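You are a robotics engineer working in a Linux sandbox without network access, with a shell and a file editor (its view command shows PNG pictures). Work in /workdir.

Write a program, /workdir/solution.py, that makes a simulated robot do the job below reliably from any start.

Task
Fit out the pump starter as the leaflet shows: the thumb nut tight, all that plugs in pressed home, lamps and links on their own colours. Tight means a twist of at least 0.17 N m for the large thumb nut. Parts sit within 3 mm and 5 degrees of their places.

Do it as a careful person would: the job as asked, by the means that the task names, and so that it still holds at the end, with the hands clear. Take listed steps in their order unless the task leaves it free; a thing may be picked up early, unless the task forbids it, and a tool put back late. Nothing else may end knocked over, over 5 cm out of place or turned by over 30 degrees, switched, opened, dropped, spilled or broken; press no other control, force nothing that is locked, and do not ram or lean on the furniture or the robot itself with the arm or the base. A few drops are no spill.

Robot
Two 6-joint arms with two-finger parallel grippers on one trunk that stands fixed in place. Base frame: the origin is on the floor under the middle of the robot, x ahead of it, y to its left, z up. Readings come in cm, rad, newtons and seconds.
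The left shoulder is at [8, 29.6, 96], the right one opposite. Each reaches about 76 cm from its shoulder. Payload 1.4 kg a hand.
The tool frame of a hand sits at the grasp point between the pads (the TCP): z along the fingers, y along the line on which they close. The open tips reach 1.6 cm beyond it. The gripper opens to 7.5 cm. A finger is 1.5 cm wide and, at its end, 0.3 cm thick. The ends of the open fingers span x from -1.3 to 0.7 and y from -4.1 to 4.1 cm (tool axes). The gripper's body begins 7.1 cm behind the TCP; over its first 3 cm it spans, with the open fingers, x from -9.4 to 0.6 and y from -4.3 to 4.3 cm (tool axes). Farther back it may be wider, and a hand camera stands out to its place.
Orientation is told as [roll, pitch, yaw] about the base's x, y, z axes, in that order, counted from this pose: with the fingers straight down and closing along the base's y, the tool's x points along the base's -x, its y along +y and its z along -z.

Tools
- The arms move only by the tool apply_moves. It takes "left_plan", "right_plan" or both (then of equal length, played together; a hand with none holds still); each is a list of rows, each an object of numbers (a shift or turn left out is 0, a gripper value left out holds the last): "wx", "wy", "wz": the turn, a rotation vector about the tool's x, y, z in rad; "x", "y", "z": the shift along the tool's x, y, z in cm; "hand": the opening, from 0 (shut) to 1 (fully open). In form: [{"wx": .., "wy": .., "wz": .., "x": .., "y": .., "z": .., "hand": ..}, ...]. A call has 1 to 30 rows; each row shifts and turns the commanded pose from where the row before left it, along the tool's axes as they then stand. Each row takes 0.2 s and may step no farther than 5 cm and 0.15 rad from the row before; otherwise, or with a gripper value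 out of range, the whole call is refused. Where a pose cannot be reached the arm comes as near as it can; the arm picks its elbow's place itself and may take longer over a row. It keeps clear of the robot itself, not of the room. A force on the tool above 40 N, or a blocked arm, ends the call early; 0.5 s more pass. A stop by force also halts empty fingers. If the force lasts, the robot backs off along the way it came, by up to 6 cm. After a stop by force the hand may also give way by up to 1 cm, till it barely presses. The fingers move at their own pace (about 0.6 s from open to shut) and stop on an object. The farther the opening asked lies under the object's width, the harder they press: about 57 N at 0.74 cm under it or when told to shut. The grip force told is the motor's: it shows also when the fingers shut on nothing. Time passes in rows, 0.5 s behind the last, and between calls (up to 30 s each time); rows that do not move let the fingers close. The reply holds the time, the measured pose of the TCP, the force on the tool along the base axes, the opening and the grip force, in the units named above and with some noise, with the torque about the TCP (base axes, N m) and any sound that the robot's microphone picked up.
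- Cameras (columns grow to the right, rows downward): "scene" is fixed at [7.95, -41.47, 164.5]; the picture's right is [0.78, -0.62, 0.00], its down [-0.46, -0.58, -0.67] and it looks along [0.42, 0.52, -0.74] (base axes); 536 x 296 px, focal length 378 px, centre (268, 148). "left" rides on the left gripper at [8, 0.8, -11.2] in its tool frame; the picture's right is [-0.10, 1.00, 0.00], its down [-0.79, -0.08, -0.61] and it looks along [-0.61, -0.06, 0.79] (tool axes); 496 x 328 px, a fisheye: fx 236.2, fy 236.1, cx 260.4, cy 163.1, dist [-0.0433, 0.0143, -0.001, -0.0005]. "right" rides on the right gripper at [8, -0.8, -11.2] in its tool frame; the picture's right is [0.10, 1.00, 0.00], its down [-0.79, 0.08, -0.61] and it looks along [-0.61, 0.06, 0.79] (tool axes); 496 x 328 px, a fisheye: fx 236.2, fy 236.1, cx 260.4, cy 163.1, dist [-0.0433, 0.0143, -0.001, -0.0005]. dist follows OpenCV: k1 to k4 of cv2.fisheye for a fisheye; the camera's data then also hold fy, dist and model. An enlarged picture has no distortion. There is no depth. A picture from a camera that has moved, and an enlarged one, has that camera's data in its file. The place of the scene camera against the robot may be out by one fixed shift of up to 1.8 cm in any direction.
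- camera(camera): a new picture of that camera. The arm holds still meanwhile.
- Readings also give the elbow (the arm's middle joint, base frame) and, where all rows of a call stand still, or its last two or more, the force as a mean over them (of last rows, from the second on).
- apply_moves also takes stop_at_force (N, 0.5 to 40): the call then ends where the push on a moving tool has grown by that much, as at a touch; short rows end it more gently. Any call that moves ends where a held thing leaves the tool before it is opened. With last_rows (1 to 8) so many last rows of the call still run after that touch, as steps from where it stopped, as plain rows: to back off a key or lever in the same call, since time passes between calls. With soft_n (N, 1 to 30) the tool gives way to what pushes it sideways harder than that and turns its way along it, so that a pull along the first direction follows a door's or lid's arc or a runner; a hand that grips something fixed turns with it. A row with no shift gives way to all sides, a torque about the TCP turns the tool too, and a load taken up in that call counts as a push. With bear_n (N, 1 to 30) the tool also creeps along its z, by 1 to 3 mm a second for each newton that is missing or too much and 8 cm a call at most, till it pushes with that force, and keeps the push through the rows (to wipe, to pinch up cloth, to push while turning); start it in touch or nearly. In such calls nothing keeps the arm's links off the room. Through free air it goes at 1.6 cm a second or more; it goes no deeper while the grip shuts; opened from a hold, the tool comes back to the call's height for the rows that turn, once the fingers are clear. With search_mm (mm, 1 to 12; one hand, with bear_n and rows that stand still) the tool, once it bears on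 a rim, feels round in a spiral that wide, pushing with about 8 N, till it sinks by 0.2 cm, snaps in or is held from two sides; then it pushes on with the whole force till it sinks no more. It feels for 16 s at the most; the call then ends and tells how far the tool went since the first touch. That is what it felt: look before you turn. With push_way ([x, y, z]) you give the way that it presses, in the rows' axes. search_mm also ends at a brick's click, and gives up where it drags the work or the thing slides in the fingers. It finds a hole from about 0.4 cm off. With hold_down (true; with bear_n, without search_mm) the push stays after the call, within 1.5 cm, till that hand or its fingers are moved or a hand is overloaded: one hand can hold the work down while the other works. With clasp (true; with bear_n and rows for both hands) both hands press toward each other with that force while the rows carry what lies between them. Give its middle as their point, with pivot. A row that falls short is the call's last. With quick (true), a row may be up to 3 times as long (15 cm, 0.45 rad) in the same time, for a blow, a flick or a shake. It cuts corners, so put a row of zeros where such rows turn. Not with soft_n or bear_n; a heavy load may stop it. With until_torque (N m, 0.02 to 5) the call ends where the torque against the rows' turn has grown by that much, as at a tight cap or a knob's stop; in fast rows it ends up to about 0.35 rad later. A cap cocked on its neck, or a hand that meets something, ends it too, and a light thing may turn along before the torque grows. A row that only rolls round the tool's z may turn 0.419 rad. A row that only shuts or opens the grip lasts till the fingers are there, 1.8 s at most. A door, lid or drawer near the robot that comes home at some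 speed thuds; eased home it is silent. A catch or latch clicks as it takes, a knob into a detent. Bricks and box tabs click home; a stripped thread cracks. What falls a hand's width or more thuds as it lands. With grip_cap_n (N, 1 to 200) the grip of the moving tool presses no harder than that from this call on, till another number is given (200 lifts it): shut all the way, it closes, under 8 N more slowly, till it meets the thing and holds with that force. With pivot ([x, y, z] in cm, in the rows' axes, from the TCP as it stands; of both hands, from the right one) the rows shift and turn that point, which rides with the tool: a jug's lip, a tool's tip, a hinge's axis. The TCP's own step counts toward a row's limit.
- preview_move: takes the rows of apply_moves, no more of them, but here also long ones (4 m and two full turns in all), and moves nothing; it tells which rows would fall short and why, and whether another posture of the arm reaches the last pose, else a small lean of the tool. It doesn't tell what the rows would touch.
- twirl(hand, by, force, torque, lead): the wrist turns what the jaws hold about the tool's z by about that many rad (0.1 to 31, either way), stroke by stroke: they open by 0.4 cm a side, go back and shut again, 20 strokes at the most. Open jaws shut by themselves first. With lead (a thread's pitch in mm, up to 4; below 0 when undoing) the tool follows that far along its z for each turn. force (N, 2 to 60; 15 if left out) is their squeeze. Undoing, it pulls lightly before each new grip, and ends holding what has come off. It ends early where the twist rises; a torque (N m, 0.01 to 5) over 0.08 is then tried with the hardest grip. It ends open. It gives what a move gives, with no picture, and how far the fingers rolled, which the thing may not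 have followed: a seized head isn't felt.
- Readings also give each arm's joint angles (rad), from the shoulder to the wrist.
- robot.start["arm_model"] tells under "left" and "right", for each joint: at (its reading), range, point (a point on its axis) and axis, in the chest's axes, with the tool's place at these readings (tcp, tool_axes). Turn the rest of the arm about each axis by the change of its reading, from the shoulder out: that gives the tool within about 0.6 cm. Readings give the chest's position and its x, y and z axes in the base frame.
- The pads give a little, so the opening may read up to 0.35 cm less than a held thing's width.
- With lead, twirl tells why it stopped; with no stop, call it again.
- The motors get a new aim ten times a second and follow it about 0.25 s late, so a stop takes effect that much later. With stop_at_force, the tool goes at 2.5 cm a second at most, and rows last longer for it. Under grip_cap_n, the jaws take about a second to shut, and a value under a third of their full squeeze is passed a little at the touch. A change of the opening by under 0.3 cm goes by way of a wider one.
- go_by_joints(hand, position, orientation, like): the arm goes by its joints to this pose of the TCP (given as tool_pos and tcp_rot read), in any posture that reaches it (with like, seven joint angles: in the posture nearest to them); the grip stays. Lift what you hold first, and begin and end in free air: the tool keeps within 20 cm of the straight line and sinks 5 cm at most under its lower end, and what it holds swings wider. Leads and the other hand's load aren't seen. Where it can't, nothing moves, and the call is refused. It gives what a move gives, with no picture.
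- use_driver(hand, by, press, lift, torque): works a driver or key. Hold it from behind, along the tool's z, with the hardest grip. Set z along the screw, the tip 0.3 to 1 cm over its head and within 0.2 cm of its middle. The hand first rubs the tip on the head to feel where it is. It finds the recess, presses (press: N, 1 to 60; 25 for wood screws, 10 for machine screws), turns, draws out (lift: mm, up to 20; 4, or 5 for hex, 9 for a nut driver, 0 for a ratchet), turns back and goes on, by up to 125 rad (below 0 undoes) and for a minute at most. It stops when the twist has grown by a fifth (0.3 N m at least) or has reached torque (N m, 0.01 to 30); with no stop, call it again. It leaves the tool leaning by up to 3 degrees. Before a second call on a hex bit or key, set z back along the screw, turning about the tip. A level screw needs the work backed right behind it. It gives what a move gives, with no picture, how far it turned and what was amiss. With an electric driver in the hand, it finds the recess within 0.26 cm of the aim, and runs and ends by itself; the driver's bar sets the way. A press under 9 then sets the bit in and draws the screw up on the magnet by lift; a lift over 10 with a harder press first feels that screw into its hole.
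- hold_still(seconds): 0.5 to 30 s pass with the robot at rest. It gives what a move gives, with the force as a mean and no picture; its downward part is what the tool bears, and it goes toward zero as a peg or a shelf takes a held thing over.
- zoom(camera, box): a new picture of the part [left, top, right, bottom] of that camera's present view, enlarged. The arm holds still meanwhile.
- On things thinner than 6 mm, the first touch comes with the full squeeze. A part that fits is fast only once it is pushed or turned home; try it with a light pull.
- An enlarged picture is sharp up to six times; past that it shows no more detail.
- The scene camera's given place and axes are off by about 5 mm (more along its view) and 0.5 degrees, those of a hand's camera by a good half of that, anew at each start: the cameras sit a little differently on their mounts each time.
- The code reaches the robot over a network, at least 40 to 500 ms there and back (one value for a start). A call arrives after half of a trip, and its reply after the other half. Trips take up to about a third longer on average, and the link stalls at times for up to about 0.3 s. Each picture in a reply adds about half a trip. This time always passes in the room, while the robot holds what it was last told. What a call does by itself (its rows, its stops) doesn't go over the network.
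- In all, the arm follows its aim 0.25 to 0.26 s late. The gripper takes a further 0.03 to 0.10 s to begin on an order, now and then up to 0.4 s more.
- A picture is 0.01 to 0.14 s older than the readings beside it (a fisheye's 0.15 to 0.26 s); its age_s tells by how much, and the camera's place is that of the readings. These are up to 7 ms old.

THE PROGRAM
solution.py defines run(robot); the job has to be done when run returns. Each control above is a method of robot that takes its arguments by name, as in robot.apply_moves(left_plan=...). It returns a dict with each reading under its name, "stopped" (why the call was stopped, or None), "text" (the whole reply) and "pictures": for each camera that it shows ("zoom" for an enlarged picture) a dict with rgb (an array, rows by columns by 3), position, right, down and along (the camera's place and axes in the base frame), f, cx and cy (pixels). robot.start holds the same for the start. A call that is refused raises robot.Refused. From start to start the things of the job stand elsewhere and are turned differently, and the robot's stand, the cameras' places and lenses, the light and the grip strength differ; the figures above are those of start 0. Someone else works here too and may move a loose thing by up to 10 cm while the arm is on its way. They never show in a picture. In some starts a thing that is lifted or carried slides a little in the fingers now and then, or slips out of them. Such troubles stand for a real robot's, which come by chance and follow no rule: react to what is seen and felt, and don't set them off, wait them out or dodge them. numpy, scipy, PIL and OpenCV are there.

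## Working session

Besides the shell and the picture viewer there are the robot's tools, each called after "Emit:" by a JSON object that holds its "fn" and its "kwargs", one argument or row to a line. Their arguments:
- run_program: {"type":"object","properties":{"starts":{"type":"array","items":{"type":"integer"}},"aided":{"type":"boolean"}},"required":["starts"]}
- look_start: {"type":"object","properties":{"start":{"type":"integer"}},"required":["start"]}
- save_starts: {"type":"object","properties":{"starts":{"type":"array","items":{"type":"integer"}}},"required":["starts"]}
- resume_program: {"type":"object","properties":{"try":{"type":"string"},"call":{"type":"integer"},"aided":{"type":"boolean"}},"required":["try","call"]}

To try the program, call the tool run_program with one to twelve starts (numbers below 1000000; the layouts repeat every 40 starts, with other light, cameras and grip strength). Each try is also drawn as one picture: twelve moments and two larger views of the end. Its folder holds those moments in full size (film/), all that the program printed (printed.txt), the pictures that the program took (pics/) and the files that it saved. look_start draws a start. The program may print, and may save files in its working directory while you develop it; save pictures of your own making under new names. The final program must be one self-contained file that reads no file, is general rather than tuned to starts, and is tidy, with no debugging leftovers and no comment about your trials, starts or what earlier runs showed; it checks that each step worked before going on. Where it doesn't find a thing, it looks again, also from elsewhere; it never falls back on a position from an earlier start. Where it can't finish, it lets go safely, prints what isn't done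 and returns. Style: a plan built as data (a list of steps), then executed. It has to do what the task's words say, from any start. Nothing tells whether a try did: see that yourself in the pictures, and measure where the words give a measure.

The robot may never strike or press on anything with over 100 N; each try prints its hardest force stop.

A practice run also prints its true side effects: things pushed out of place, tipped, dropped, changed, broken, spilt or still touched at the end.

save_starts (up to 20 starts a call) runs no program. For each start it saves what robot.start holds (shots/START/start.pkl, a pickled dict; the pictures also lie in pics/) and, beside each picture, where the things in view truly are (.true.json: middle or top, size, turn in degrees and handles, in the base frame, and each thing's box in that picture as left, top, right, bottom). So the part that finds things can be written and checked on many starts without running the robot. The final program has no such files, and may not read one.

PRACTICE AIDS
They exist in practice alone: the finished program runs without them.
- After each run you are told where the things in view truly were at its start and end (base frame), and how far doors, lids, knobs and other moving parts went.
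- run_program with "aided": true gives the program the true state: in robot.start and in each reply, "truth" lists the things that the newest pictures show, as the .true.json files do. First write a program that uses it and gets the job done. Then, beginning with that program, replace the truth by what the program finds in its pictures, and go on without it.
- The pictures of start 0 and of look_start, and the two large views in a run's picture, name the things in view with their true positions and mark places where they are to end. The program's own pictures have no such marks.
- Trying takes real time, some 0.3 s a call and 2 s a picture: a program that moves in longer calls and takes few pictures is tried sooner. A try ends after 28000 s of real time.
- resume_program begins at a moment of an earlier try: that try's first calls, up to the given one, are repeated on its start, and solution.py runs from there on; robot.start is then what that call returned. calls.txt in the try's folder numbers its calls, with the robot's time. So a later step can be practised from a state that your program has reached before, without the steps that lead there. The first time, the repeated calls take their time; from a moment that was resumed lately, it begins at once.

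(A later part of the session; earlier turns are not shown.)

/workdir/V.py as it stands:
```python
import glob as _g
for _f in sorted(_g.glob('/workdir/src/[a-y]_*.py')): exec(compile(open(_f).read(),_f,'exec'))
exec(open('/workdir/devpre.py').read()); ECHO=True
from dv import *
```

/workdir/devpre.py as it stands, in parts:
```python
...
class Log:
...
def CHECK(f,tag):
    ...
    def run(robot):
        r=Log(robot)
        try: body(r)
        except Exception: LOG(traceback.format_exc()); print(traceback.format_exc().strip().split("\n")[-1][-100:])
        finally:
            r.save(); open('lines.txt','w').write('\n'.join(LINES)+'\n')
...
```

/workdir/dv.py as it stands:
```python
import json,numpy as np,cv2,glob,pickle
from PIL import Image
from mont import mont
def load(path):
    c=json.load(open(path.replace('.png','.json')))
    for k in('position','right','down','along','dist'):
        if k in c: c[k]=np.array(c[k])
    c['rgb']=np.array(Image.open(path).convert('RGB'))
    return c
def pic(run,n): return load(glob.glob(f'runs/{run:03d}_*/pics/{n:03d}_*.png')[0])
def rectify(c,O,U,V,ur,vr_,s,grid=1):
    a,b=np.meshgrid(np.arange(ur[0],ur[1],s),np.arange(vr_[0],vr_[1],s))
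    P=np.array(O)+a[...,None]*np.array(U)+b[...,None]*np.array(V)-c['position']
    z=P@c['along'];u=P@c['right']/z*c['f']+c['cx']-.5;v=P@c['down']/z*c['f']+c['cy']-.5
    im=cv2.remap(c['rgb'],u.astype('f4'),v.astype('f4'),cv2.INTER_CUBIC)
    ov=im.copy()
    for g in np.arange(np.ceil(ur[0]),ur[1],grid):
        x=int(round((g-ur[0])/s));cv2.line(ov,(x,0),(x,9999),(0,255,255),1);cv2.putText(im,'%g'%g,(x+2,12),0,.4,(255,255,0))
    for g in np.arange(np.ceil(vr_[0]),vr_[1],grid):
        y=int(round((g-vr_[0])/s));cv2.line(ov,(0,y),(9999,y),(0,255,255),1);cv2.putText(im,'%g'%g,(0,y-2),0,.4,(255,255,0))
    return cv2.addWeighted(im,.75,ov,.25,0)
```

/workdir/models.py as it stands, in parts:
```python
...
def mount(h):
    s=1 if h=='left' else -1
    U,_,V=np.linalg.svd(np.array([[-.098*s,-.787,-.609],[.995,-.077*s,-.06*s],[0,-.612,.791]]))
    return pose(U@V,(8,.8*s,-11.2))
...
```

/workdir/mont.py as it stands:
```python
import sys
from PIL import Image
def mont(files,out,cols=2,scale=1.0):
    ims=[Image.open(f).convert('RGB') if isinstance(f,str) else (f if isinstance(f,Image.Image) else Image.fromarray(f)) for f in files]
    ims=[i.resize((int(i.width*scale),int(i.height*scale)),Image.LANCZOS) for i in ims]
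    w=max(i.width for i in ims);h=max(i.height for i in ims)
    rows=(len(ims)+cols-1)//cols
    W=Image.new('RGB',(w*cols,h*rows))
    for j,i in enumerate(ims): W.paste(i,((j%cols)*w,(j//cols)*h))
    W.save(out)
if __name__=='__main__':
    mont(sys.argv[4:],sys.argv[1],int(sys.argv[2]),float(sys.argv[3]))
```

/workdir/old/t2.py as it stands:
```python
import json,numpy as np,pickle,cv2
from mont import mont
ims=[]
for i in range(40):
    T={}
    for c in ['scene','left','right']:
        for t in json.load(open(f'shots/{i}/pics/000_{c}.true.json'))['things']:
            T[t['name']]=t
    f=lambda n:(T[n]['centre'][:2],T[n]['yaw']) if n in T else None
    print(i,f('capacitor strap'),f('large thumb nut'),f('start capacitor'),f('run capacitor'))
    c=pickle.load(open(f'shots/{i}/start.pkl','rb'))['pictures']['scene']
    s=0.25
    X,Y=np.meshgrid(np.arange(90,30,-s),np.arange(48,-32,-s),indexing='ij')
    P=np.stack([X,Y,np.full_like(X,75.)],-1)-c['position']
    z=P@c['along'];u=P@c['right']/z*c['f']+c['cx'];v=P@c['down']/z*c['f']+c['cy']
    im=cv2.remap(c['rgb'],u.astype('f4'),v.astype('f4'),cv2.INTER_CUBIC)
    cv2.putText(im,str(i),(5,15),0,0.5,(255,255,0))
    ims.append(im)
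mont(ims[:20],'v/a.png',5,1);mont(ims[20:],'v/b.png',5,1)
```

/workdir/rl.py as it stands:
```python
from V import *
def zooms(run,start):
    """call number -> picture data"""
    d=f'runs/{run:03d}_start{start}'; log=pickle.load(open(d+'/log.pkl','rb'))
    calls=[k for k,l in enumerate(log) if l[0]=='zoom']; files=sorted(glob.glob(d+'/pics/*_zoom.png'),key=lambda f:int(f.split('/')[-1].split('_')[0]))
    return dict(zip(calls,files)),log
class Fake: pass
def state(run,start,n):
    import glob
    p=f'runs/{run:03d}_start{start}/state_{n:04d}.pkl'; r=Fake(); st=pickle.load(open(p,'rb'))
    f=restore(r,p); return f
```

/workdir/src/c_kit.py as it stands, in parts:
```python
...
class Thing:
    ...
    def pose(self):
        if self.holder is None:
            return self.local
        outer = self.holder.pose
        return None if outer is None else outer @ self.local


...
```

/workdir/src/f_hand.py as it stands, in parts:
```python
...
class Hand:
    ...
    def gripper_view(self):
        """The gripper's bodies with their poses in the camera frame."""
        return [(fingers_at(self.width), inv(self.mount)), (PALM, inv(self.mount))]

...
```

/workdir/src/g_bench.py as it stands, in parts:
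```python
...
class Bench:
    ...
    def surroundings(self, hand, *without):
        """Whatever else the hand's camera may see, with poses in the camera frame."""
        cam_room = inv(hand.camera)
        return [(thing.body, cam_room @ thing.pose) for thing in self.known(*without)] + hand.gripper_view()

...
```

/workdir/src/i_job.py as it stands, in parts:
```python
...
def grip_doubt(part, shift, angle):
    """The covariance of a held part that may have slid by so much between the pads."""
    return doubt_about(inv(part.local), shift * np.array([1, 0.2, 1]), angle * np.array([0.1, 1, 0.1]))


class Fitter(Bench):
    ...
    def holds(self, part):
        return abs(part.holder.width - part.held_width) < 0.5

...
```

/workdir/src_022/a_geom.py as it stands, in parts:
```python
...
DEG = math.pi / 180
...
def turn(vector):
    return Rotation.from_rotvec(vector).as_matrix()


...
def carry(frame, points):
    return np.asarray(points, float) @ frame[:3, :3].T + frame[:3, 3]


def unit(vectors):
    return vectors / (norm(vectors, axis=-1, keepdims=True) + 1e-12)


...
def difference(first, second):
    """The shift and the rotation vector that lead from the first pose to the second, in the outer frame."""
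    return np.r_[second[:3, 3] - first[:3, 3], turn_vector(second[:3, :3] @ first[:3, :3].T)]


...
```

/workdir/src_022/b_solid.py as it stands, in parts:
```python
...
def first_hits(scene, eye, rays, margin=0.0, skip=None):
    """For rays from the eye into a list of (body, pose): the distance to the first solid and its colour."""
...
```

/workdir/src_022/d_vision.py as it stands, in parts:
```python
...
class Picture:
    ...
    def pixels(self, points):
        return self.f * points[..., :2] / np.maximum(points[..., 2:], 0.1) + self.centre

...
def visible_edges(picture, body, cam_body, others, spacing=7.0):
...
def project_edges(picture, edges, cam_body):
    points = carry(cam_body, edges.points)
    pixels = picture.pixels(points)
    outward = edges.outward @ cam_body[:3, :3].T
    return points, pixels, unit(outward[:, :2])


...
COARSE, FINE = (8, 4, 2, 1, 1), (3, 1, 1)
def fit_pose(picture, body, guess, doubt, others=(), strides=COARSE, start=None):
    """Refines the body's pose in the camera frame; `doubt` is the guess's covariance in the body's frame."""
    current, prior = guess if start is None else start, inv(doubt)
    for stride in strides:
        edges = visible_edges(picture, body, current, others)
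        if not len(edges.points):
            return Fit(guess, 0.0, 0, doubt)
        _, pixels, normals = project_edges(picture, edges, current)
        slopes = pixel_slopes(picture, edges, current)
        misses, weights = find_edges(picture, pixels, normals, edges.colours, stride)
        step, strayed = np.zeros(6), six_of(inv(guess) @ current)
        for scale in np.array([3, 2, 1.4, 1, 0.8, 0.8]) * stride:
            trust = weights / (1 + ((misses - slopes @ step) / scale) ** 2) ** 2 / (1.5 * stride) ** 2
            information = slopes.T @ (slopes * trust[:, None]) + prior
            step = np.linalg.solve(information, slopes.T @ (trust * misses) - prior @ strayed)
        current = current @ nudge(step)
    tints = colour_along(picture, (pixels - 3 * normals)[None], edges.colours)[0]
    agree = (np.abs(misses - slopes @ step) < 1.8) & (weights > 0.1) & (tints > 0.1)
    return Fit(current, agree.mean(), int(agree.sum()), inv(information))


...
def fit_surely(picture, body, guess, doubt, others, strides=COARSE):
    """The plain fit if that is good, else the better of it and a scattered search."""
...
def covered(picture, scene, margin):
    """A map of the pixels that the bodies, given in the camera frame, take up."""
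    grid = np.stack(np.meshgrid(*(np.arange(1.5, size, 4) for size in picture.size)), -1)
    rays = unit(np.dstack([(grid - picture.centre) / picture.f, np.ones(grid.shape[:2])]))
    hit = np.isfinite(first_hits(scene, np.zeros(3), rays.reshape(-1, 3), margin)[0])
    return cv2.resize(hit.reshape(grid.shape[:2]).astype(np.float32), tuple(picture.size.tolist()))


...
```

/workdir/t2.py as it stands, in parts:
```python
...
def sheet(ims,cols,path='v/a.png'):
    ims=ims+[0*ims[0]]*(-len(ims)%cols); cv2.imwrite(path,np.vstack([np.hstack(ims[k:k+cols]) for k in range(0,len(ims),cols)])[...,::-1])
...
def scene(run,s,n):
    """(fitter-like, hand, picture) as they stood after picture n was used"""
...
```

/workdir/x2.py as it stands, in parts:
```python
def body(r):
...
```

View /workdir/v/a.png

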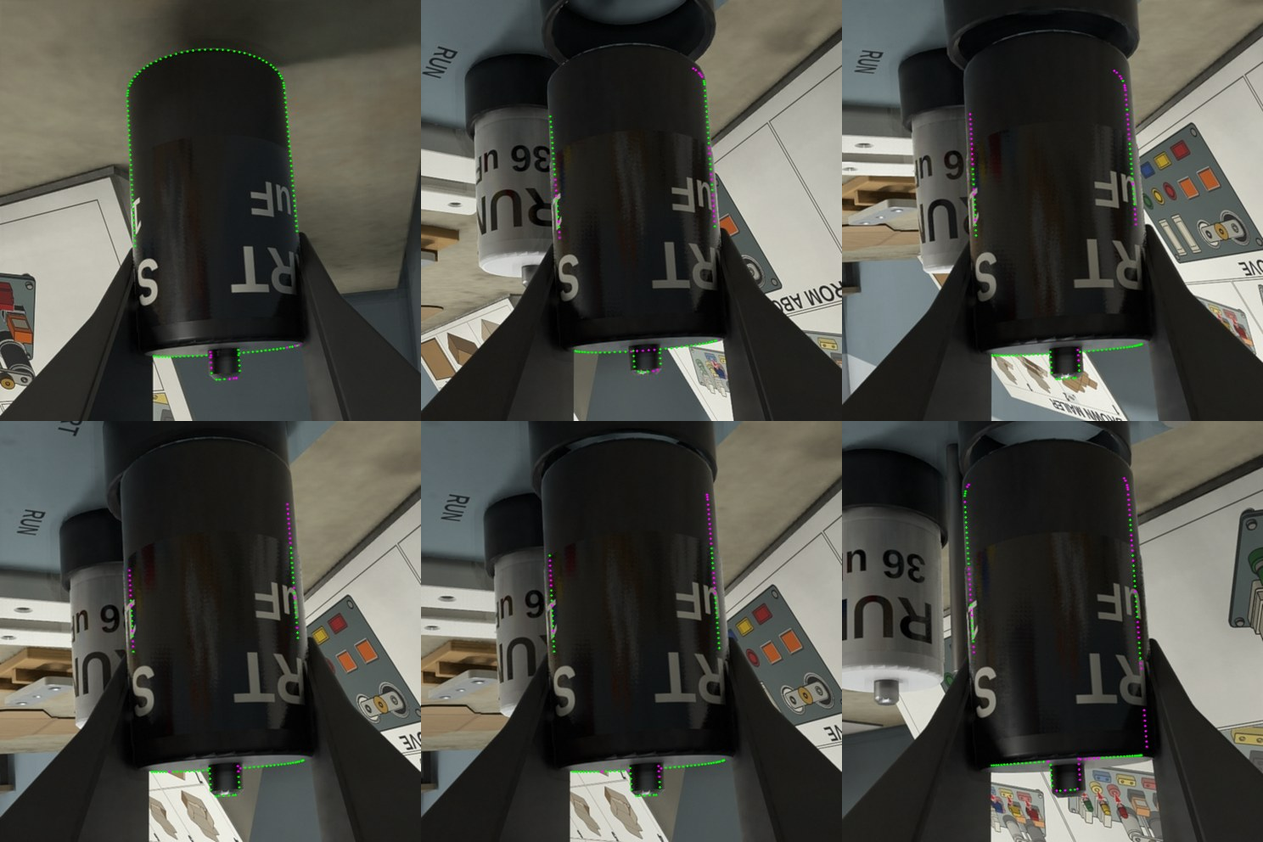

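```bash
cd /workdir && sed -n 1,149p src/d_vision.py; cat src/a_mat.py | cut -c1-160
```

```text
# ---------------------------------------------------------------- pictures and model fitting

def colour_features(rgb):
    logs = np.log(np.asarray(rgb, np.float32) + 10)
    return np.stack([logs[..., 0] - logs[..., 1], logs[..., 2] - logs[..., 1], logs.mean(-1)], -1)


def colour_table():
    """For each of 64^3 colours, the probability of each material."""
    levels = np.arange(64) * 4 + 1.5
    features = colour_features(np.stack(np.meshgrid(levels, levels, levels, indexing="ij"), -1).reshape(-1, 3))
    table = np.full((len(features), len(MATERIALS)), 1e-5, np.float32)
    for material, shades in SHADES.items():
        for share, *numbers in shades:
            whiten = np.zeros((3, 3), np.float32)
            whiten[np.triu_indices(3)] = numbers[3:]
            distance = (((features - np.float32(numbers[:3])) @ whiten) ** 2).sum(1)
            table[:, material] += share * whiten.diagonal().prod() * (1 + distance / 8) ** -5.5
    table[-1, GLARE] = 1e6
    return table / table.sum(1, keepdims=True)


class Picture:
    """An undistorted picture, with blurred copies of its colours and of its material maps."""
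    WAYS = 6
    table = None

    def __init__(self, data, gain=1.0):
        if Picture.table is None:
            Picture.table = colour_table()
        self.rgb, self.f = data["rgb"], data["f"]
        self.centre = np.array([data["cx"], data["cy"]]) - 0.5
        self.size = np.array(self.rgb.shape[1::-1])
        self.smooth = cv2.GaussianBlur(self.rgb.astype(np.float32), (0, 0), 0.8)
        self.set_gain(gain)

    def set_gain(self, gain):
        level = np.clip(self.smooth * gain / 4, 0, 63).astype(np.int32)
        self.index = level[..., 0] * 4096 + level[..., 1] * 64 + level[..., 2]
        self.index[self.smooth[..., :2].min(2) > 246] = len(Picture.table) - 1
        self.maps = {}

    def material(self, colour, blur=0.0):
        if (colour, blur) not in self.maps:
            self.maps[colour, blur] = (cv2.GaussianBlur(self.material(colour), (0, 0), blur) if blur else
                                       Picture.table[:, LOOK_ALIKE.get(colour, [colour])].sum(1)[self.index])
        return self.maps[colour, blur]

    def edge_map(self, way, reach):
        """How clear an edge, lying across one of the WAYS, comes within so many pixels of each place."""
        if "edges" not in self.maps:
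            shade = np.sqrt(self.smooth + 10)
            slopes = np.stack([cv2.Sobel(shade, -1, *order, scale=0.25) for order in ((1, 0), (0, 1))], -1)
            angles = np.arange(self.WAYS) * math.pi / self.WAYS
            across = norm(slopes @ np.float32([np.cos(angles), np.sin(angles)]), axis=2)
            self.maps["edges"] = across / (across + 0.6) * (across / (across.max(2, keepdims=True) + 1e-6)) ** 4
        grown = cv2.dilate(np.ascontiguousarray(self.maps["edges"][..., way]), np.ones((reach + 1, reach + 1)))
        return cv2.GaussianBlur(grown, (0, 0), reach / 2)

    def pixels(self, points):
        return self.f * points[..., :2] / np.maximum(points[..., 2:], 0.1) + self.centre

    def shows(self, pixels, border=2):
        return ((pixels > border) & (pixels < self.size - 1 - border)).all(-1)


def sample(image, pixels):
    """The image's values at a grid of places; OpenCV takes only so many rows of them at a time."""
    return np.concatenate([cv2.remap(image, np.ascontiguousarray(pixels[first:first + 30000], np.float32), None,
                                     cv2.INTER_LINEAR, borderMode=cv2.BORDER_REPLICATE)
                           for first in range(0, len(pixels), 30000)])


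def pixels_of(picture, frames, points):
    """Where the points show for each of a stack of poses in the camera frame."""
    seen = np.float32(frames[:, :3]).reshape(-1, 4) @ np.float32(np.c_[points, np.ones(len(points))].T)
    x, y, z = seen.reshape(len(frames), 3, -1).transpose(1, 0, 2)
    scale = picture.f / np.maximum(z, 0.1)
    return np.dstack([x * scale + float(picture.centre[0]), y * scale + float(picture.centre[1])])


Edges = namedtuple("Edges", "points outward colours glossy")


def spread(starts, ends, spacing):
    """Evenly spaced places along a chain of segments: the segment and the fraction of each."""
    lengths = norm(ends - starts, axis=1)
    total = np.r_[0, np.cumsum(lengths)]
    count = max(int(total[-1] / spacing), 6)
    places = (np.arange(count) + 0.5) * total[-1] / count
    index = np.searchsorted(total, places) - 1
    return index, (places - total[index]) / lengths[index]


def edge_points(piece, eye, pairs, fractions):
    """Points on the edges of a solid or a mark, and the way that leads outward across the line of sight."""
    starts, ends = piece.points[pairs[:, 0]], piece.points[pairs[:, 1]]
    points = starts + fractions[:, None] * (ends - starts)
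    outward = unit(np.cross(ends - starts, points - eye))
    outward *= np.sign((outward * (points - piece.points.mean(0))).sum(1) + 1e-9)[:, None]
    return points + getattr(piece, "bevel", 0.0) * outward, outward


def body_edges(body, eye, spacing, around=(), in_view=None):
    """Samples of the body's edges that show from the eye, `spacing` rad apart, all in the body's frame."""
    found = [np.zeros((0, 9))]
    for piece in list(body.solids) + list(body.marks):
        solid, middle = isinstance(piece, Solid), piece.points.mean(0)
        if solid:
            pairs = piece.outline(eye) if piece.outlined else []
        else:
            index = np.arange(len(piece.points))
            pairs = np.stack([index, np.roll(index, -1)], 1) if unit(eye - middle) @ piece.facing > 0.15 else []
        if len(pairs):
            index, fractions = spread(*piece.points[pairs.T], spacing * norm(middle - eye))
            labels = np.tile([piece.colour, id(piece) if solid else 0], (len(index), 1))
            glossy = piece.glossy[pairs[index]].all(1) if solid else np.zeros(len(index))
            found.append(np.c_[np.hstack(edge_points(piece, eye, pairs[index], fractions)), labels, glossy])
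    rows = np.concatenate(found)
    if in_view is not None:
        rows = rows[in_view(rows[:, :3])]
    points, outward, colours, owners = rows[:, :3], rows[:, 3:6], rows[:, 6].astype(int), rows[:, 7].astype(np.int64)
    own = [(body, np.eye(4))]
    distance, rays = norm(points - eye, axis=1), unit(points - eye)
    keep = first_hits(own, eye, rays, -0.03, owners)[0] > distance - 0.12
    keep &= first_hits(around, eye, rays, 0.06)[0] > distance - 0.6
    behind = first_hits(own + list(around), eye, unit(points + 0.08 * outward - eye), 0.0, owners)[1]
    keep &= (behind != colours) | (colours < 0) | (owners == 0)
    return Edges(points[keep], outward[keep], colours[keep], rows[keep, 8] > 0)


def visible_edges(picture, body, cam_body, others, spacing=7.0):
    def in_view(points):
        seen = carry(cam_body, points)
        return picture.shows(picture.pixels(seen), 4) & (seen[:, 2] > 2)

    body_cam = inv(cam_body)
    around = [(other, body_cam @ frame) for other, frame in others]
    edges = body_edges(body, body_cam[:3, 3], spacing / picture.f, around, in_view)
    return edges._replace(colours=np.where(edges.glossy, SHINY, edges.colours))


def project_edges(picture, edges, cam_body):
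    points = carry(cam_body, edges.points)
    pixels = picture.pixels(points)
    outward = edges.outward @ cam_body[:3, :3].T
    return points, pixels, unit(outward[:, :2])


# ---------------------------------------------------------------- materials

MATERIALS = RED, YELLOW, GREEN, BLUE, ORANGE, BLACK, WHITE, PLATE, WOOD, BRASS, GLARE, TABLE = range(12)
SHINY = -2
LOOK_ALIKE = {WHITE: [WHITE, GLARE], YELLOW: [YELLOW, BRASS], BRASS: [BRASS, YELLOW, WOOD, GLARE]}
TABLE_RGB = np.array([160.0, 148.0, 120.0])
# Each material's shades once the table is balanced to TABLE_RGB: a share, the mean of colour_features
# and the upper triangle of a whitening matrix.
SHADES = {
    RED: [(0.1, 1.31, -0.20, 3.69, 3.7, -4.5, 4.2, 11.4, 2.2, 4.3),
          (0.9, 1.11, -0.08, 4.15, 8.9, 2.9, 0.4, 20.5, -4.2, 3.6)],
    YELLOW: [(0.1, 0.25, -1.55, 4.22, 13.7, 13.7, 13.6, 4.2, -1.5, 4.2),
             (0.9, 0.18, -1.24, 4.64, 28.4, 7.5, 5.6, 7.2, -1.1, 3.6)],
    GREEN: [(0.1, -0.55, -0.71, 3.78, 3.9, -4.1, -3.9, 13.6, -3.5, 4.0),
            (0.9, -0.59, -0.55, 4.28, 18.6, -9.6, -7.3, 20.7, 8.6, 3.5)],
    BLUE: [(0.1, -0.57, 0.86, 3.34, 8.0, -0.2, -0.1, 8.4, 9.1, 5.0),
           (1.0, -0.43, 0.51, 4.34, 15.7, 9.0, -3.1, 26.6, -2.7, 3.7)],
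    ORANGE: [(0.2, 0.66, -0.93, 4.20, 8.1, 20.5, -1.6, 10.3, -2.1, 4.8),
             (0.8, 0.62, -0.76, 4.47, 29.6, 14.8, -1.9, 13.8, -3.9, 4.7)],
    BLACK: [(0.8, -0.03, -0.01, 3.63, 18.4, 3.5, -8.2, 26.1, 2.5, 3.0),
            (0.2, 0.04, -0.08, 3.79, 19.2, 11.2, 6.2, 15.5, -3.3, 4.2)],
    WHITE: [(0.1, 0.13, -0.15, 4.79, 14.5, 11.0, -0.8, 21.9, -4.8, 4.8),
            (0.3, 0.02, -0.05, 4.60, 30.0, 5.0, 0.0, 26.0, 0.0, 3.5),
            (1.0, 0.03, -0.07, 5.25, 29.2, 6.0, 2.8, 24.3, -4.8, 3.4)],
    PLATE: [(0.1, 0.01, -0.00, 4.26, 24.1, -8.2, 6.8, 25.3, -0.2, 6.0),
            (1.0, -0.08, -0.02, 4.79, 33.3, 3.8, 3.3, 28.7, 0.6, 4.0)],
    WOOD: [(0.1, 0.25, -0.41, 4.26, 28.1, 4.0, -3.5, 21.4, -3.9, 3.7),
           (1.0, 0.24, -0.40, 4.74, 32.4, -1.0, 8.2, 26.8, 2.5, 3.9)],
    BRASS: [(0.4, 0.32, -1.02, 4.15, 25.1, 8.1, 11.8, 12.0, -0.1, 4.2),
            (0.6, 0.25, -0.80, 4.51, 27.2, 18.1, 3.8, 11.9, -2.8, 5.5)],
    TABLE: [(0.1, 0.07, -0.19, 4.03, 28.8, 6.9, -0.7, 26.0, -3.5, 3.0),
            (1.0, 0.07, -0.19, 4.89, 34.8, 5.4, -0.6, 29.9, 2.6, 3.9)],
}
```

```bash
cd /workdir && cat > t10.py <<'EOF'
# collect in-hand close-ups: (name, picture data, gain, T in camera of first fit, doubt, others, hold id)
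from t2 import *
import V; V.ECHO=False
out=[]
for s in (82,85,49,50,52):
    z,log=zooms(23,s); hold=None
    for l in open(f'runs/023_start{s}/lines.txt'):
        m=re.match(r'\[(\d+) \d+s\] (grip|CHECK held|closed)',l)
        if not m: continue
        n=int(m[1])
        if m[2]=='closed': hold=None; continue
        if m[2]=='CHECK held':
            f=state(23,s,n); p=[t for t in f.things.values() if isinstance(t.holder,Hand)][0]; hold=(n,p.name,p.local,p.doubt)
        elif hold is None: continue
        f,h,pc=scene(23,s,n); p=f.things[hold[1]]
        if pc.f<650: continue
        out.append(dict(s=s,n=n,hold=hold[0],name=p.name,local=hold[2],doubt=hold[3],line=l.strip()[:100]))
pickle.dump(out,open('v/holds.pkl','wb')); print(len(out))
import collections; print(collections.Counter(o['name'] for o in out))
EOF
OMP_NUM_THREADS=1 python t10.py; cat > t11.py <<'EOF'
from t2 import *
import V; V.ECHO=False
C=pickle.load(open('v/holds.pkl','rb'))
def slopes(pc):
    shade=np.sqrt(pc.smooth+10).mean(2); g=cv2.Sobel(shade,-1,1,0,scale=.25)+1j*cv2.Sobel(shade,-1,0,1,scale=.25)
    return (g/(abs(g)+.25))**2
res={}
for c in C:
    f,h,pc=scene(23,c['s'],c['n']); p=f.things[c['name']]; T=inv(h.mount)@c['local']
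    if c['n']==c['hold']:
        ref=pc; G0=slopes(pc); mask=covered(pc,[(p.body,T)],0.03)*(1-covered(pc,h.gripper_view(),0.1)*0); 
        grid=np.stack(np.meshgrid(*(np.arange(1.5,size,4) for size in pc.size)),-1); rays=unit(np.dstack([(grid-pc.centre)/pc.f,np.ones(grid.shape[:2])])).reshape(-1,3)
        d0=first_hits([(p.body,T)],np.zeros(3),rays,.04)[0]; d1=first_hits(h.gripper_view(),np.zeros(3),rays,.12)[0]
        mask=cv2.resize((d0<d1-.0).reshape(grid.shape[:2]).astype(np.float32),tuple(pc.size.tolist())); continue
    k=ref.f/pc.f; G1=slopes(pc); sc=[]
    for dx,dy in ((0,0),(0,6),(0,-6),(3,0),(0,15)):
        M=np.c_[np.eye(2)*k,ref.centre-k*pc.centre+(dx,dy)]
        W=cv2.warpAffine(np.dstack([G1.real,G1.imag]).astype(np.float32),M,tuple(ref.size.tolist())); W=W[...,0]+1j*W[...,1]
        sc.append((mask*(G0*W.conj()).real).sum()/np.sqrt((mask*abs(G0)**2).sum()*(mask*abs(W)**2).sum()))
    res.setdefault(c['name'].split()[-1] if 'cap' not in c['name'] else c['name'],[]).append(sc+[c['s'],c['n']])
for k,v in res.items():
    v=np.array(v); print(k,len(v),'same',np.sort(v[:,0])[[0,1,len(v)//2]].round(2),'shifted max',v[:,1:5].max(0).round(2),'worst',v[v[:,0].argmin()].round(2))
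EOF
OMP_NUM_THREADS=1 python t11.py
```

```text
181
Counter({'start capacitor': 30, 'blue link': 15, 'yellow link': 14, 'strap': 12, 'thumb nut': 12, 'first fuse carrier': 12, 'second fuse carrier': 11, 'first relay': 11, 'second relay': 11, 'green lamp': 11, 'yellow lamp': 11, 'red lamp': 11, 'red link': 11, 'run capacitor': 9})
strap 6 same [0.62 0.67 0.69] shifted max [0.38 0.39 0.65 0.26] worst [  0.62   0.15   0.1    0.54   0.06  50.   498.  ]
nut 6 same [0.64 0.64 0.72] shifted max [0.44 0.42 0.53 0.35] worst [  0.64   0.38   0.38   0.42   0.28  85.   273.  ]
carrier 13 same [0.34 0.58 0.62] shifted max [0.49 0.47 0.54 0.39] worst [  0.34   0.38   0.29   0.32   0.39  85.   618.  ]
relay 12 same [0.83 0.84 0.87] shifted max [0.36 0.38 0.66 0.22] worst [   0.83    0.36    0.35    0.54    0.22   50.   1090.  ]
lamp 18 same [0.14 0.49 0.57] shifted max [0.41 0.36 0.54 0.34] worst [  0.14   0.22   0.09   0.12   0.34  49.   875.  ]
link 25 same [0.52 0.61 0.7 ] shifted max [0.52 0.5  0.65 0.41] worst [   0.52    0.27    0.31    0.45    0.23   50.   1518.  ]
run capacitor 6 same [0.1  0.1  0.41] shifted max [0.26 0.24 0.37 0.21] worst [ 0.1   0.09  0.09  0.05  0.18 85.   68.  ]
start capacitor 27 same [0.71 0.72 0.75] shifted max [0.38 0.36 0.55 0.25] worst [  0.71   0.34   0.32   0.51   0.18  49.   131.  ]
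```

```bash
cd /workdir && cat > t12.py <<'EOF'
from t2 import *
import V,sys; V.ECHO=False
C=[c for c in pickle.load(open('v/holds.pkl','rb')) if c['n']!=c['hold']]
variant=sys.argv[1]; src=open('src/d_vision.py').read()
if 'n' in variant: exec(src.replace(" & (tints > 0.1)",""),V.__dict__)
rng=np.random.default_rng(1); R={}
for c in C:
    f,h,pc=scene(23,c['s'],c['n']); p=f.things[c['name']]; others=f.surroundings(h,p)
    for kind,(sh,an) in dict(none=(0,0),small=(.2,3),big=(.4,10)).items():
        a=rng.uniform(0,6.28); D=pose(turn([0,an*DEG*rng.choice([-1,1]),0]),(0,0,1))@pose(place=(sh*math.cos(a),0,sh*math.sin(a)-1))
        p.local=D@c['local']; guess=inv(h.mount)@p.local
        doubts=[c['doubt']+grip_doubt(p,shift,angle*DEG) for shift,angle in ((0.02,0.3),(0.25,6),(0.6,20))]
        fits=[V.fit_surely(pc,p.body,guess,d,others,s) for d,s in zip(doubts,(FINE,COARSE,COARSE))]
        errs=[difference(c['local'],h.mount@x.pose) for x in fits]
        R.setdefault(kind,[]).append((c['name'],c['s'],c['n'],[(x.quality,x.count,norm(e[:3]),norm(e[3:]),norm(difference(guess,x.pose)[:3]),norm(difference(guess,x.pose)[3:])) for x,e in zip(fits,errs)]))
pickle.dump(R,open(f'v/b_{variant}.pkl','wb'))
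EOF
export OMP_NUM_THREADS=1; (python t12.py t & python t12.py n; wait) 2>&1 | tail -3
cat > t13.py <<'EOF'
import pickle,numpy as np,sys
def rule(F,stop,gain,least):
    b=F[0]
    for f in F[1:]:
        if b[0]<stop and f[0]>max(b[0]+gain,least) and f[1]>max(b[1],17): b=f
    return b
for v in sys.argv[1:]:
    R=pickle.load(open(f'v/b_{v}.pkl','rb'))
    print(v,{k:np.percentile([r[3][0][0] for r in R[k]],[0,5,25,50,75,95]).round(2).tolist() for k in R})
    for par in ((.7,.15,.55),(.7,.1,.55),(.8,.1,.55),(.8,.06,.55),(.7,.2,.65),(.6,.15,.6)):
        print(' ',par,{k:(int(sum(rule(r[3],*par)[2]>.15 for r in R[k])),int(sum(rule(r[3],*par)[2]>.3 for r in R[k]))) for k in R},len(R['none']))
EOF
python t13.py t n
```

```text
t {'none': [0.26, 0.41, 0.5, 0.65, 0.77, 0.9], 'small': [0.15, 0.19, 0.29, 0.39, 0.49, 0.63], 'big': [0.03, 0.11, 0.22, 0.3, 0.38, 0.54]}
  (0.7, 0.15, 0.55) {'none': (24, 19), 'small': (48, 27), 'big': (59, 45)} 113
  (0.7, 0.1, 0.55) {'none': (29, 22), 'small': (47, 29), 'big': (59, 45)} 113
  (0.8, 0.1, 0.55) {'none': (29, 22), 'small': (47, 29), 'big': (60, 46)} 113
  (0.8, 0.06, 0.55) {'none': (30, 26), 'small': (46, 29), 'big': (60, 46)} 113
  (0.7, 0.2, 0.65) {'none': (20, 13), 'small': (53, 26), 'big': (62, 50)} 113
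  (0.6, 0.15, 0.6) {'none': (20, 17), 'small': (50, 26), 'big': (58, 45)} 113
n {'none': [0.31, 0.55, 0.75, 0.81, 0.86, 0.94], 'small': [0.21, 0.31, 0.43, 0.51, 0.62, 0.71], 'big': [0.11, 0.19, 0.29, 0.39, 0.47, 0.61]}
  (0.7, 0.15, 0.55) {'none': (9, 6), 'small': (39, 24), 'big': (46, 34)} 113
  (0.7, 0.1, 0.55) {'none': (9, 7), 'small': (38, 20), 'big': (45, 32)} 113
  (0.8, 0.1, 0.55) {'none': (10, 7), 'small': (38, 19), 'big': (46, 33)} 113
  (0.8, 0.06, 0.55) {'none': (11, 8), 'small': (38, 19), 'big': (46, 32)} 113
  (0.7, 0.2, 0.65) {'none': (6, 3), 'small': (42, 23), 'big': (45, 34)} 113
  (0.6, 0.15, 0.6) {'none': (4, 3), 'small': (46, 26), 'big': (47, 34)} 113
```

```bash
cd /workdir && python - <<'EOF'
import pickle,numpy as np
from t13 import rule
for v in 'tn':
  R=pickle.load(open(f'v/b_{v}.pkl','rb'))
  names=sorted({r[0] for r in R['none']})
  for n in names:
    rows={k:[r for r in R[k] if r[0]==n] for k in R}
    print(v,f'{n:20s}',len(rows['none']),np.percentile([r[3][0][0] for r in rows['none']],[0,50,100]).round(2),[sum(rule(r[3],.7,.15,.55)[2]>.2 for r in rows[k]) for k in R],[(r[1],r[2]) for r in rows['none'] if rule(r[3],.7,.15,.55)[2]>.2][:3])
EOF
```

```text
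t blue link            10 [0.27 0.55 0.7 ] [np.int64(5), np.int64(5), np.int64(4)] [(82, 1034), (85, 968), (49, 1038)]
t first fuse carrier   7 [0.54 0.81 0.89] [np.int64(0), np.int64(0), np.int64(1)] []
t first relay          6 [0.47 0.68 0.83] [np.int64(0), np.int64(0), np.int64(0)] []
t green lamp           6 [0.36 0.73 0.8 ] [np.int64(0), np.int64(0), np.int64(0)] []
t red lamp             6 [0.56 0.62 0.76] [np.int64(0), np.int64(2), np.int64(3)] []
t red link             6 [0.49 0.75 0.81] [np.int64(1), np.int64(2), np.int64(5)] [(50, 1518)]
t run capacitor        6 [0.26 0.48 0.7 ] [np.int64(3), np.int64(3), np.int64(4)] [(85, 68), (85, 77), (85, 88)]
t second fuse carrier  6 [0.45 0.7  0.86] [np.int64(0), np.int64(0), np.int64(2)] []
t second relay         6 [0.74 0.86 0.9 ] [np.int64(0), np.int64(0), np.int64(0)] []
t start capacitor      27 [0.4  0.49 0.72] [np.int64(6), np.int64(20), np.int64(25)] [(50, 166), (50, 181), (50, 208)]
t strap                6 [0.77 0.93 0.97] [np.int64(0), np.int64(0), np.int64(3)] []
t thumb nut            6 [0.81 0.86 0.94] [np.int64(0), np.int64(0), np.int64(0)] []
t yellow lamp          6 [0.53 0.65 0.72] [np.int64(0), np.int64(2), np.int64(1)] []
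t yellow link          9 [0.54 0.63 0.76] [np.int64(6), np.int64(6), np.int64(6)] [(85, 1007), (85, 1035), (52, 1159)]
n blue link            10 [0.73 0.86 0.93] [np.int64(0), np.int64(4), np.int64(2)] []
n first fuse carrier   7 [0.54 0.81 0.89] [np.int64(0), np.int64(0), np.int64(0)] []
n first relay          6 [0.86 0.91 0.94] [np.int64(0), np.int64(0), np.int64(0)] []
n green lamp           6 [0.41 0.82 0.9 ] [np.int64(0), np.int64(0), np.int64(0)] []
n red lamp             6 [0.66 0.74 0.86] [np.int64(0), np.int64(1), np.int64(2)] []
n red link             6 [0.76 0.79 0.82] [np.int64(0), np.int64(2), np.int64(4)] []
n run capacitor        6 [0.31 0.51 0.69] [np.int64(3), np.int64(3), np.int64(5)] [(85, 68), (85, 77), (85, 88)]
n second fuse carrier  6 [0.45 0.71 0.88] [np.int64(0), np.int64(0), np.int64(2)] []
n second relay         6 [0.9  0.92 0.94] [np.int64(0), np.int64(0), np.int64(0)] []
n start capacitor      27 [0.72 0.82 0.87] [np.int64(0), np.int64(18), np.int64(18)] []
n strap                6 [0.78 0.93 0.97] [np.int64(0), np.int64(0), np.int64(3)] []
n thumb nut            6 [0.81 0.87 0.94] [np.int64(0), np.int64(0), np.int64(0)] []
n yellow lamp          6 [0.68 0.77 0.83] [np.int64(0), np.int64(0), np.int64(0)] []
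n yellow link          9 [0.64 0.66 0.79] [np.int64(4), np.int64(6), np.int64(6)] [(85, 1035), (52, 1188), (52, 1219)]
```

```bash
cd /workdir && W=110 ./L 23 85 'grip run|closed|\] at ' | head -7;  W=110 ./L 23 85 'grip yellow link|\] at ' | tail -12 | head -10; W=110 ./L 23 52 'grip yellow link|TROUBLE' ; python - <<'EOF'
import pickle,glob,subprocess
C=pickle.load(open('v/holds.pkl','rb')); fs=[]
for s,n in ((85,68),(85,1035),(52,1188)):
    c=[c for c in C if c['s']==s and c['n']==n][0]
    fs+=[f'runs/023_start{s}/fit_{k:04d}_grip.jpg' for k in (c['hold'],n)]
subprocess.run(['python','mont.py','v/a.png','3','0.85']+fs[::2]+fs[1::2])
EOF
```

```text
[57] closed 3.35 3.5 59.2 [.01 -.02 .01 . -. .]
[64] grip run capacitor .79 119 [-. -.029 -.126 .007 .005 -.009]
[68] grip run capacitor .63 82 [.3 .053 .027 -.002 .002 .002]
[71] grip run capacitor .69 35 [.003 -.001 -.003 -. -. -.]
[77] grip run capacitor .72 93 [-.08 -.009 .281 -. -.043 -.]
[88] grip run capacitor .58 52 [.006 .003 -.004 -.001 .002 .001]
[88] at [-.052 .039 .043 .021 -.001 -.001] False
[864] at [.1 -.052 -.065 -.009 -.012 -.001] True
[915] at [.107 -.043 -.055 -.004 -.011 -.005] True
[968] at [-.198 .033 -.387 .001 .037 .006] True
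[1000] grip yellow link .75 76 [.027 -.07 -.031 -.013 .004 -.002]
[1003] grip yellow link .83 29 [-.001 .001 .002 -. -. .]
[1007] grip yellow link .82 69 [-.221 -.045 .255 .007 -.079 .002]
[1024] grip yellow link .87 20 [-.004 . -. -. -.001 .]
[1024] at [.016 -.176 .746 .003 -.019 .001] False
[1035] grip yellow link .86 72 [.001 -.008 -.001 .003 -.001 .005]
[1050] grip yellow link .86 12 [-.002 -. . . -.001 .]
[1149] grip yellow link .83 126 [.223 .045 -.398 .006 .036 -.009]
[1153] grip yellow link .76 35 [-.008 . -. -.001 -.001 .]
[1159] grip yellow link .79 93 [-.178 -.077 .307 .023 -.046 .019]
[1177] grip yellow link .86 31 [.001 .001 .001 -. -. .]
[1188] grip yellow link .8 97 [.005 .006 -.004 .003 .002 .004]
[1204] grip yellow link .79 27 [-.003 -. .003 -. -.001 .]
[1219] grip yellow link .79 98 [.019 .009 -.034 . .004 .004]
[1250] grip yellow link .86 30 [-.004 -. .002 -. -.001 .]
[1261] grip yellow link .78 97 [.014 .002 -.017 .001 .003 .003]
[1288] grip yellow link .78 14 [-.003 . .001 -. -.001 .]
```

View /workdir/v/a.png

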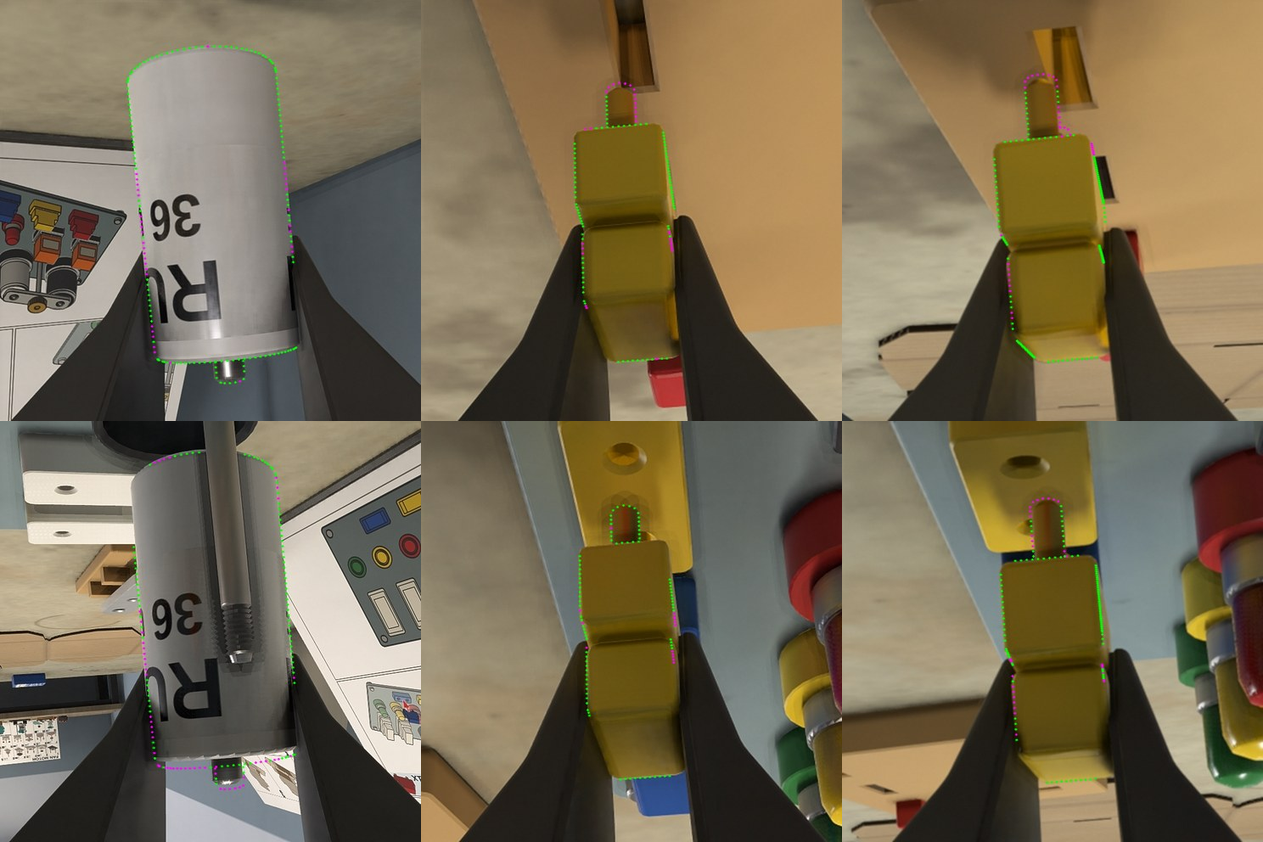

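```bash
cd /workdir && python - <<'EOF'
import re,glob,numpy as np
los=np.array([-.61,.79]); per=np.array([.79,.61])
for d in sorted(glob.glob('runs/020_*')+glob.glob('runs/023_*')):
    first=True; pressed=False
    for l in open(d+'/lines.txt'):
        if '] closed' in l: first=True; pressed=False
        if '] press' in l: pressed=True
        m=re.match(r'\[(\d+) \d+s\] grip (.*?) ([\d.]+) (\d+) \[(.*)\]',l)
        if m:
            v=np.array(m[5].split(),float); a,b=v[[0,2]]@los,v[[0,2]]@per
            if (abs(b)>.13 or abs(a)>.25 or abs(v[4])>.06) and not(first and m[2]=='strap'): print(d[5:],m[1],m[2],m[3],'first' if first else 'pressed' if pressed else '',f'los {a:.2f} perp {b:.2f} rot {v[4]:.2f}')
            first=False
EOF
```

```text
023_start49 131 start capacitor 0.71  los -0.06 perp 0.06 rot 0.13
023_start49 854 green lamp 0.76 first los 0.10 perp -0.07 rot -0.07
023_start49 875 green lamp 0.62 pressed los 0.05 perp 0.10 rot -0.08
023_start49 1038 blue link 0.6 pressed los -0.21 perp 0.26 rot 0.05
023_start50 128 start capacitor 0.66  los 0.10 perp 0.04 rot 0.15
023_start50 136 start capacitor 0.64  los 0.81 perp -0.13 rot -0.14
023_start50 431 start capacitor 0.61 pressed los -0.33 perp 0.19 rot 0.06
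023_start50 439 start capacitor 0.62 pressed los -0.65 perp -0.08 rot -0.10
023_start50 1179 green lamp 0.8 first los 0.11 perp -0.03 rot -0.06
023_start50 1388 blue link 0.84 pressed los 0.37 perp -0.20 rot -0.50
023_start50 1423 yellow link 0.85 first los 0.36 perp 0.10 rot 0.15
023_start50 1518 red link 0.73 pressed los -0.11 perp 0.26 rot 0.04
023_start52 106 start capacitor 0.7  los 0.34 perp -0.01 rot -0.01
023_start52 916 green lamp 0.76 first los 0.13 perp -0.14 rot -0.07
023_start52 1097 blue link 0.73 first los 0.03 perp -0.04 rot -0.06
023_start52 1115 blue link 0.79 pressed los 0.01 perp 0.26 rot 0.01
023_start52 1149 yellow link 0.83 first los -0.45 perp -0.07 rot 0.04
023_start52 1159 yellow link 0.79  los 0.35 perp 0.05 rot -0.05
023_start82 953 red lamp 0.7 first los -0.01 perp 0.17 rot -0.01
023_start82 1034 blue link 0.71 pressed los -0.24 perp 0.25 rot 0.07
023_start82 1131 red link 0.83 first los -0.16 perp -0.17 rot -0.04
023_start85 68 run capacitor 0.63  los -0.16 perp 0.25 rot 0.00
023_start85 77 run capacitor 0.72  los 0.27 perp 0.11 rot -0.04
023_start85 116 start capacitor 0.71 first los 0.02 perp 1.65 rot 0.00
023_start85 618 second fuse carrier 0.79  los -0.02 perp 0.14 rot 0.01
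023_start85 784 green lamp 0.79 first los 0.07 perp 0.17 rot -0.06
023_start85 893 red lamp 0.82 first los 0.13 perp -0.09 rot -0.06
023_start85 968 blue link 0.66 pressed los -0.13 perp 0.34 rot 0.05
023_start85 1007 yellow link 0.82  los 0.34 perp -0.02 rot -0.08
```

```bash
cd /workdir && W=120 ./L 23 85 'capac|closed|lifted|\] at |placing|settled' | grep -v "track\|search" | sed -n 13,30p; d=runs/023_start85; ls $d | grep "fit_01[0-3]" | grep -v board | tr '\n' ' '; python mont.py v/a.png 3 0.85 $d/fit_0116_grip.jpg $d/fit_0618_grip.jpg $d/fit_0784_grip.jpg
```

```text
[88] at [-.052 .039 .043 .021 -.001 -.001] False
[96] measure run capacitor .84 66 False [-.027 .006 .037 -.021 .002 -.]
[96] confirm run capacitor .835 [-.027 .005 .037 . . -.]
[96] taking start capacitor 1.388 left 1 1.0 [63.568 35.134 79.539 -.179 2.351 .074]
[100] taking start capacitor 1.388 left 1 1.0 [63.602 35.458 79.539 -.176 2.351 .073]
[108] settled [-.054 .01 .075 -.002 .002 -.]
[109] closed 3.84 3.98 58.9 [.051 -.001 .028 .002 -.002 -.002]
[114] lifted [-.621 -.012 2.272 .001 .023 -.]
[116] grip start capacitor .71 141 [1.297 -.01 1.031 .001 .004 -.004]
[116] placing 0 .892 1
[119] grip start capacitor .8 66 [.003 . .005 -. -. -.]
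[128] grip start capacitor .66 114 [.005 .001 -.003 -.001 . -.001]
[142] grip start capacitor .78 51 [-.005 . .004 -. -.001 -.]
[142] at [.031 -.068 .041 .007 -.011 -.001] False
[148] measure start capacitor .8 76 False [-.014 -.005 .009 -.013 -.002 .001]
[148] confirm start capacitor .8 [-.014 -.005 .009 . . .001]
[163] settled [.033 .064 .015 .004 .001 -.001]
[164] closed 2.12 2.2 58.9 [.068 .058 .063 .002 -.005 .004]
fit_0100_start_capacitor.jpg fit_0104_start_capacitor.jpg fit_0107_start_capacitor.jpg fit_0116_grip.jpg fit_0119_grip.jpg fit_0128_grip.jpg 
```

View /workdir/v/a.png

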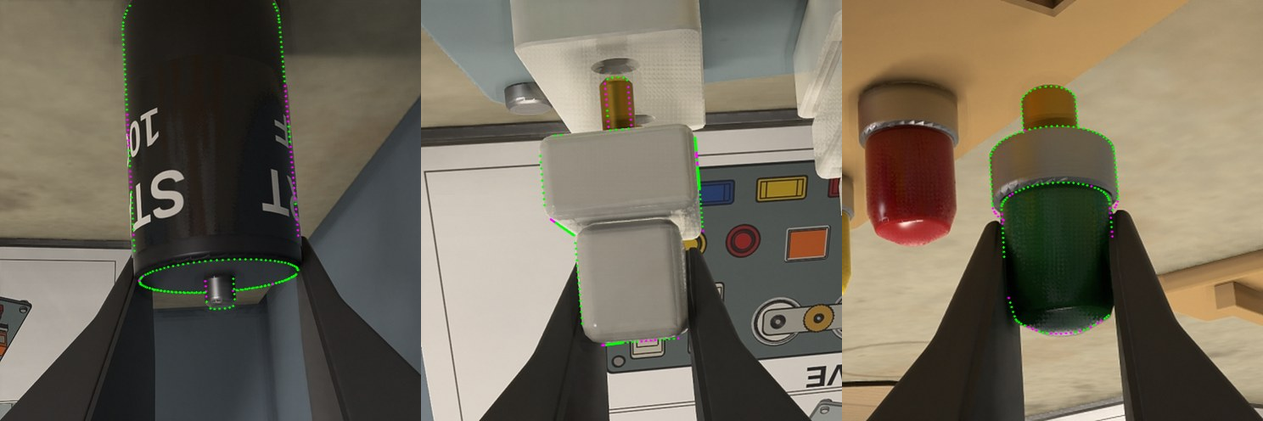

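```bash
cd /workdir; cat > t14.py <<'EOF'
from t2 import *
import V; V.ECHO=False
C=[c for c in pickle.load(open('v/holds.pkl','rb'))]
ims=[]
for key in ('link','fuse','relay','lamp'):
    cs=[c for c in C if key in c['name'] and c['s'] in (82,49)]
    k=0
    for c in cs:
        if c['n']!=c['hold'] : continue
        f,h,pc=scene(23,c['s'],c['n']); p=f.things[c['name']]; T=inv(h.mount)@c['local']
        im=cv2.resize(pc.rgb,None,fx=2,fy=2,interpolation=cv2.INTER_CUBIC); im=(255*(im/255.)**.7).astype(np.uint8)
        e=visible_edges(pc,p.body,T,h.gripper_view(),5.); _,px,_=project_edges(pc,e,T)
        for q in px: cv2.circle(im,tuple(np.round(((q+.5)*2-.5)*8).astype(int)),8,(0,255,255),-1,cv2.LINE_AA,3)
        P=pc.pixels(carry(T,np.concatenate([s.points for s in p.body.solids])))*2; cc=(P.min(0)+P.max(0))/2; r=np.ptp(P,axis=0).max()*.56; size=420
        ims.append(cv2.warpAffine(im,np.array([[size/2/r,0,size/2-cc[0]*size/2/r],[0,size/2/r,size/2-cc[1]*size/2/r]]),(size,size),flags=cv2.INTER_AREA)); k+=1
        if k==3: break
sheet(ims,3)
EOF
OMP_NUM_THREADS=1 python t14.py
```

```text
(no output)
```

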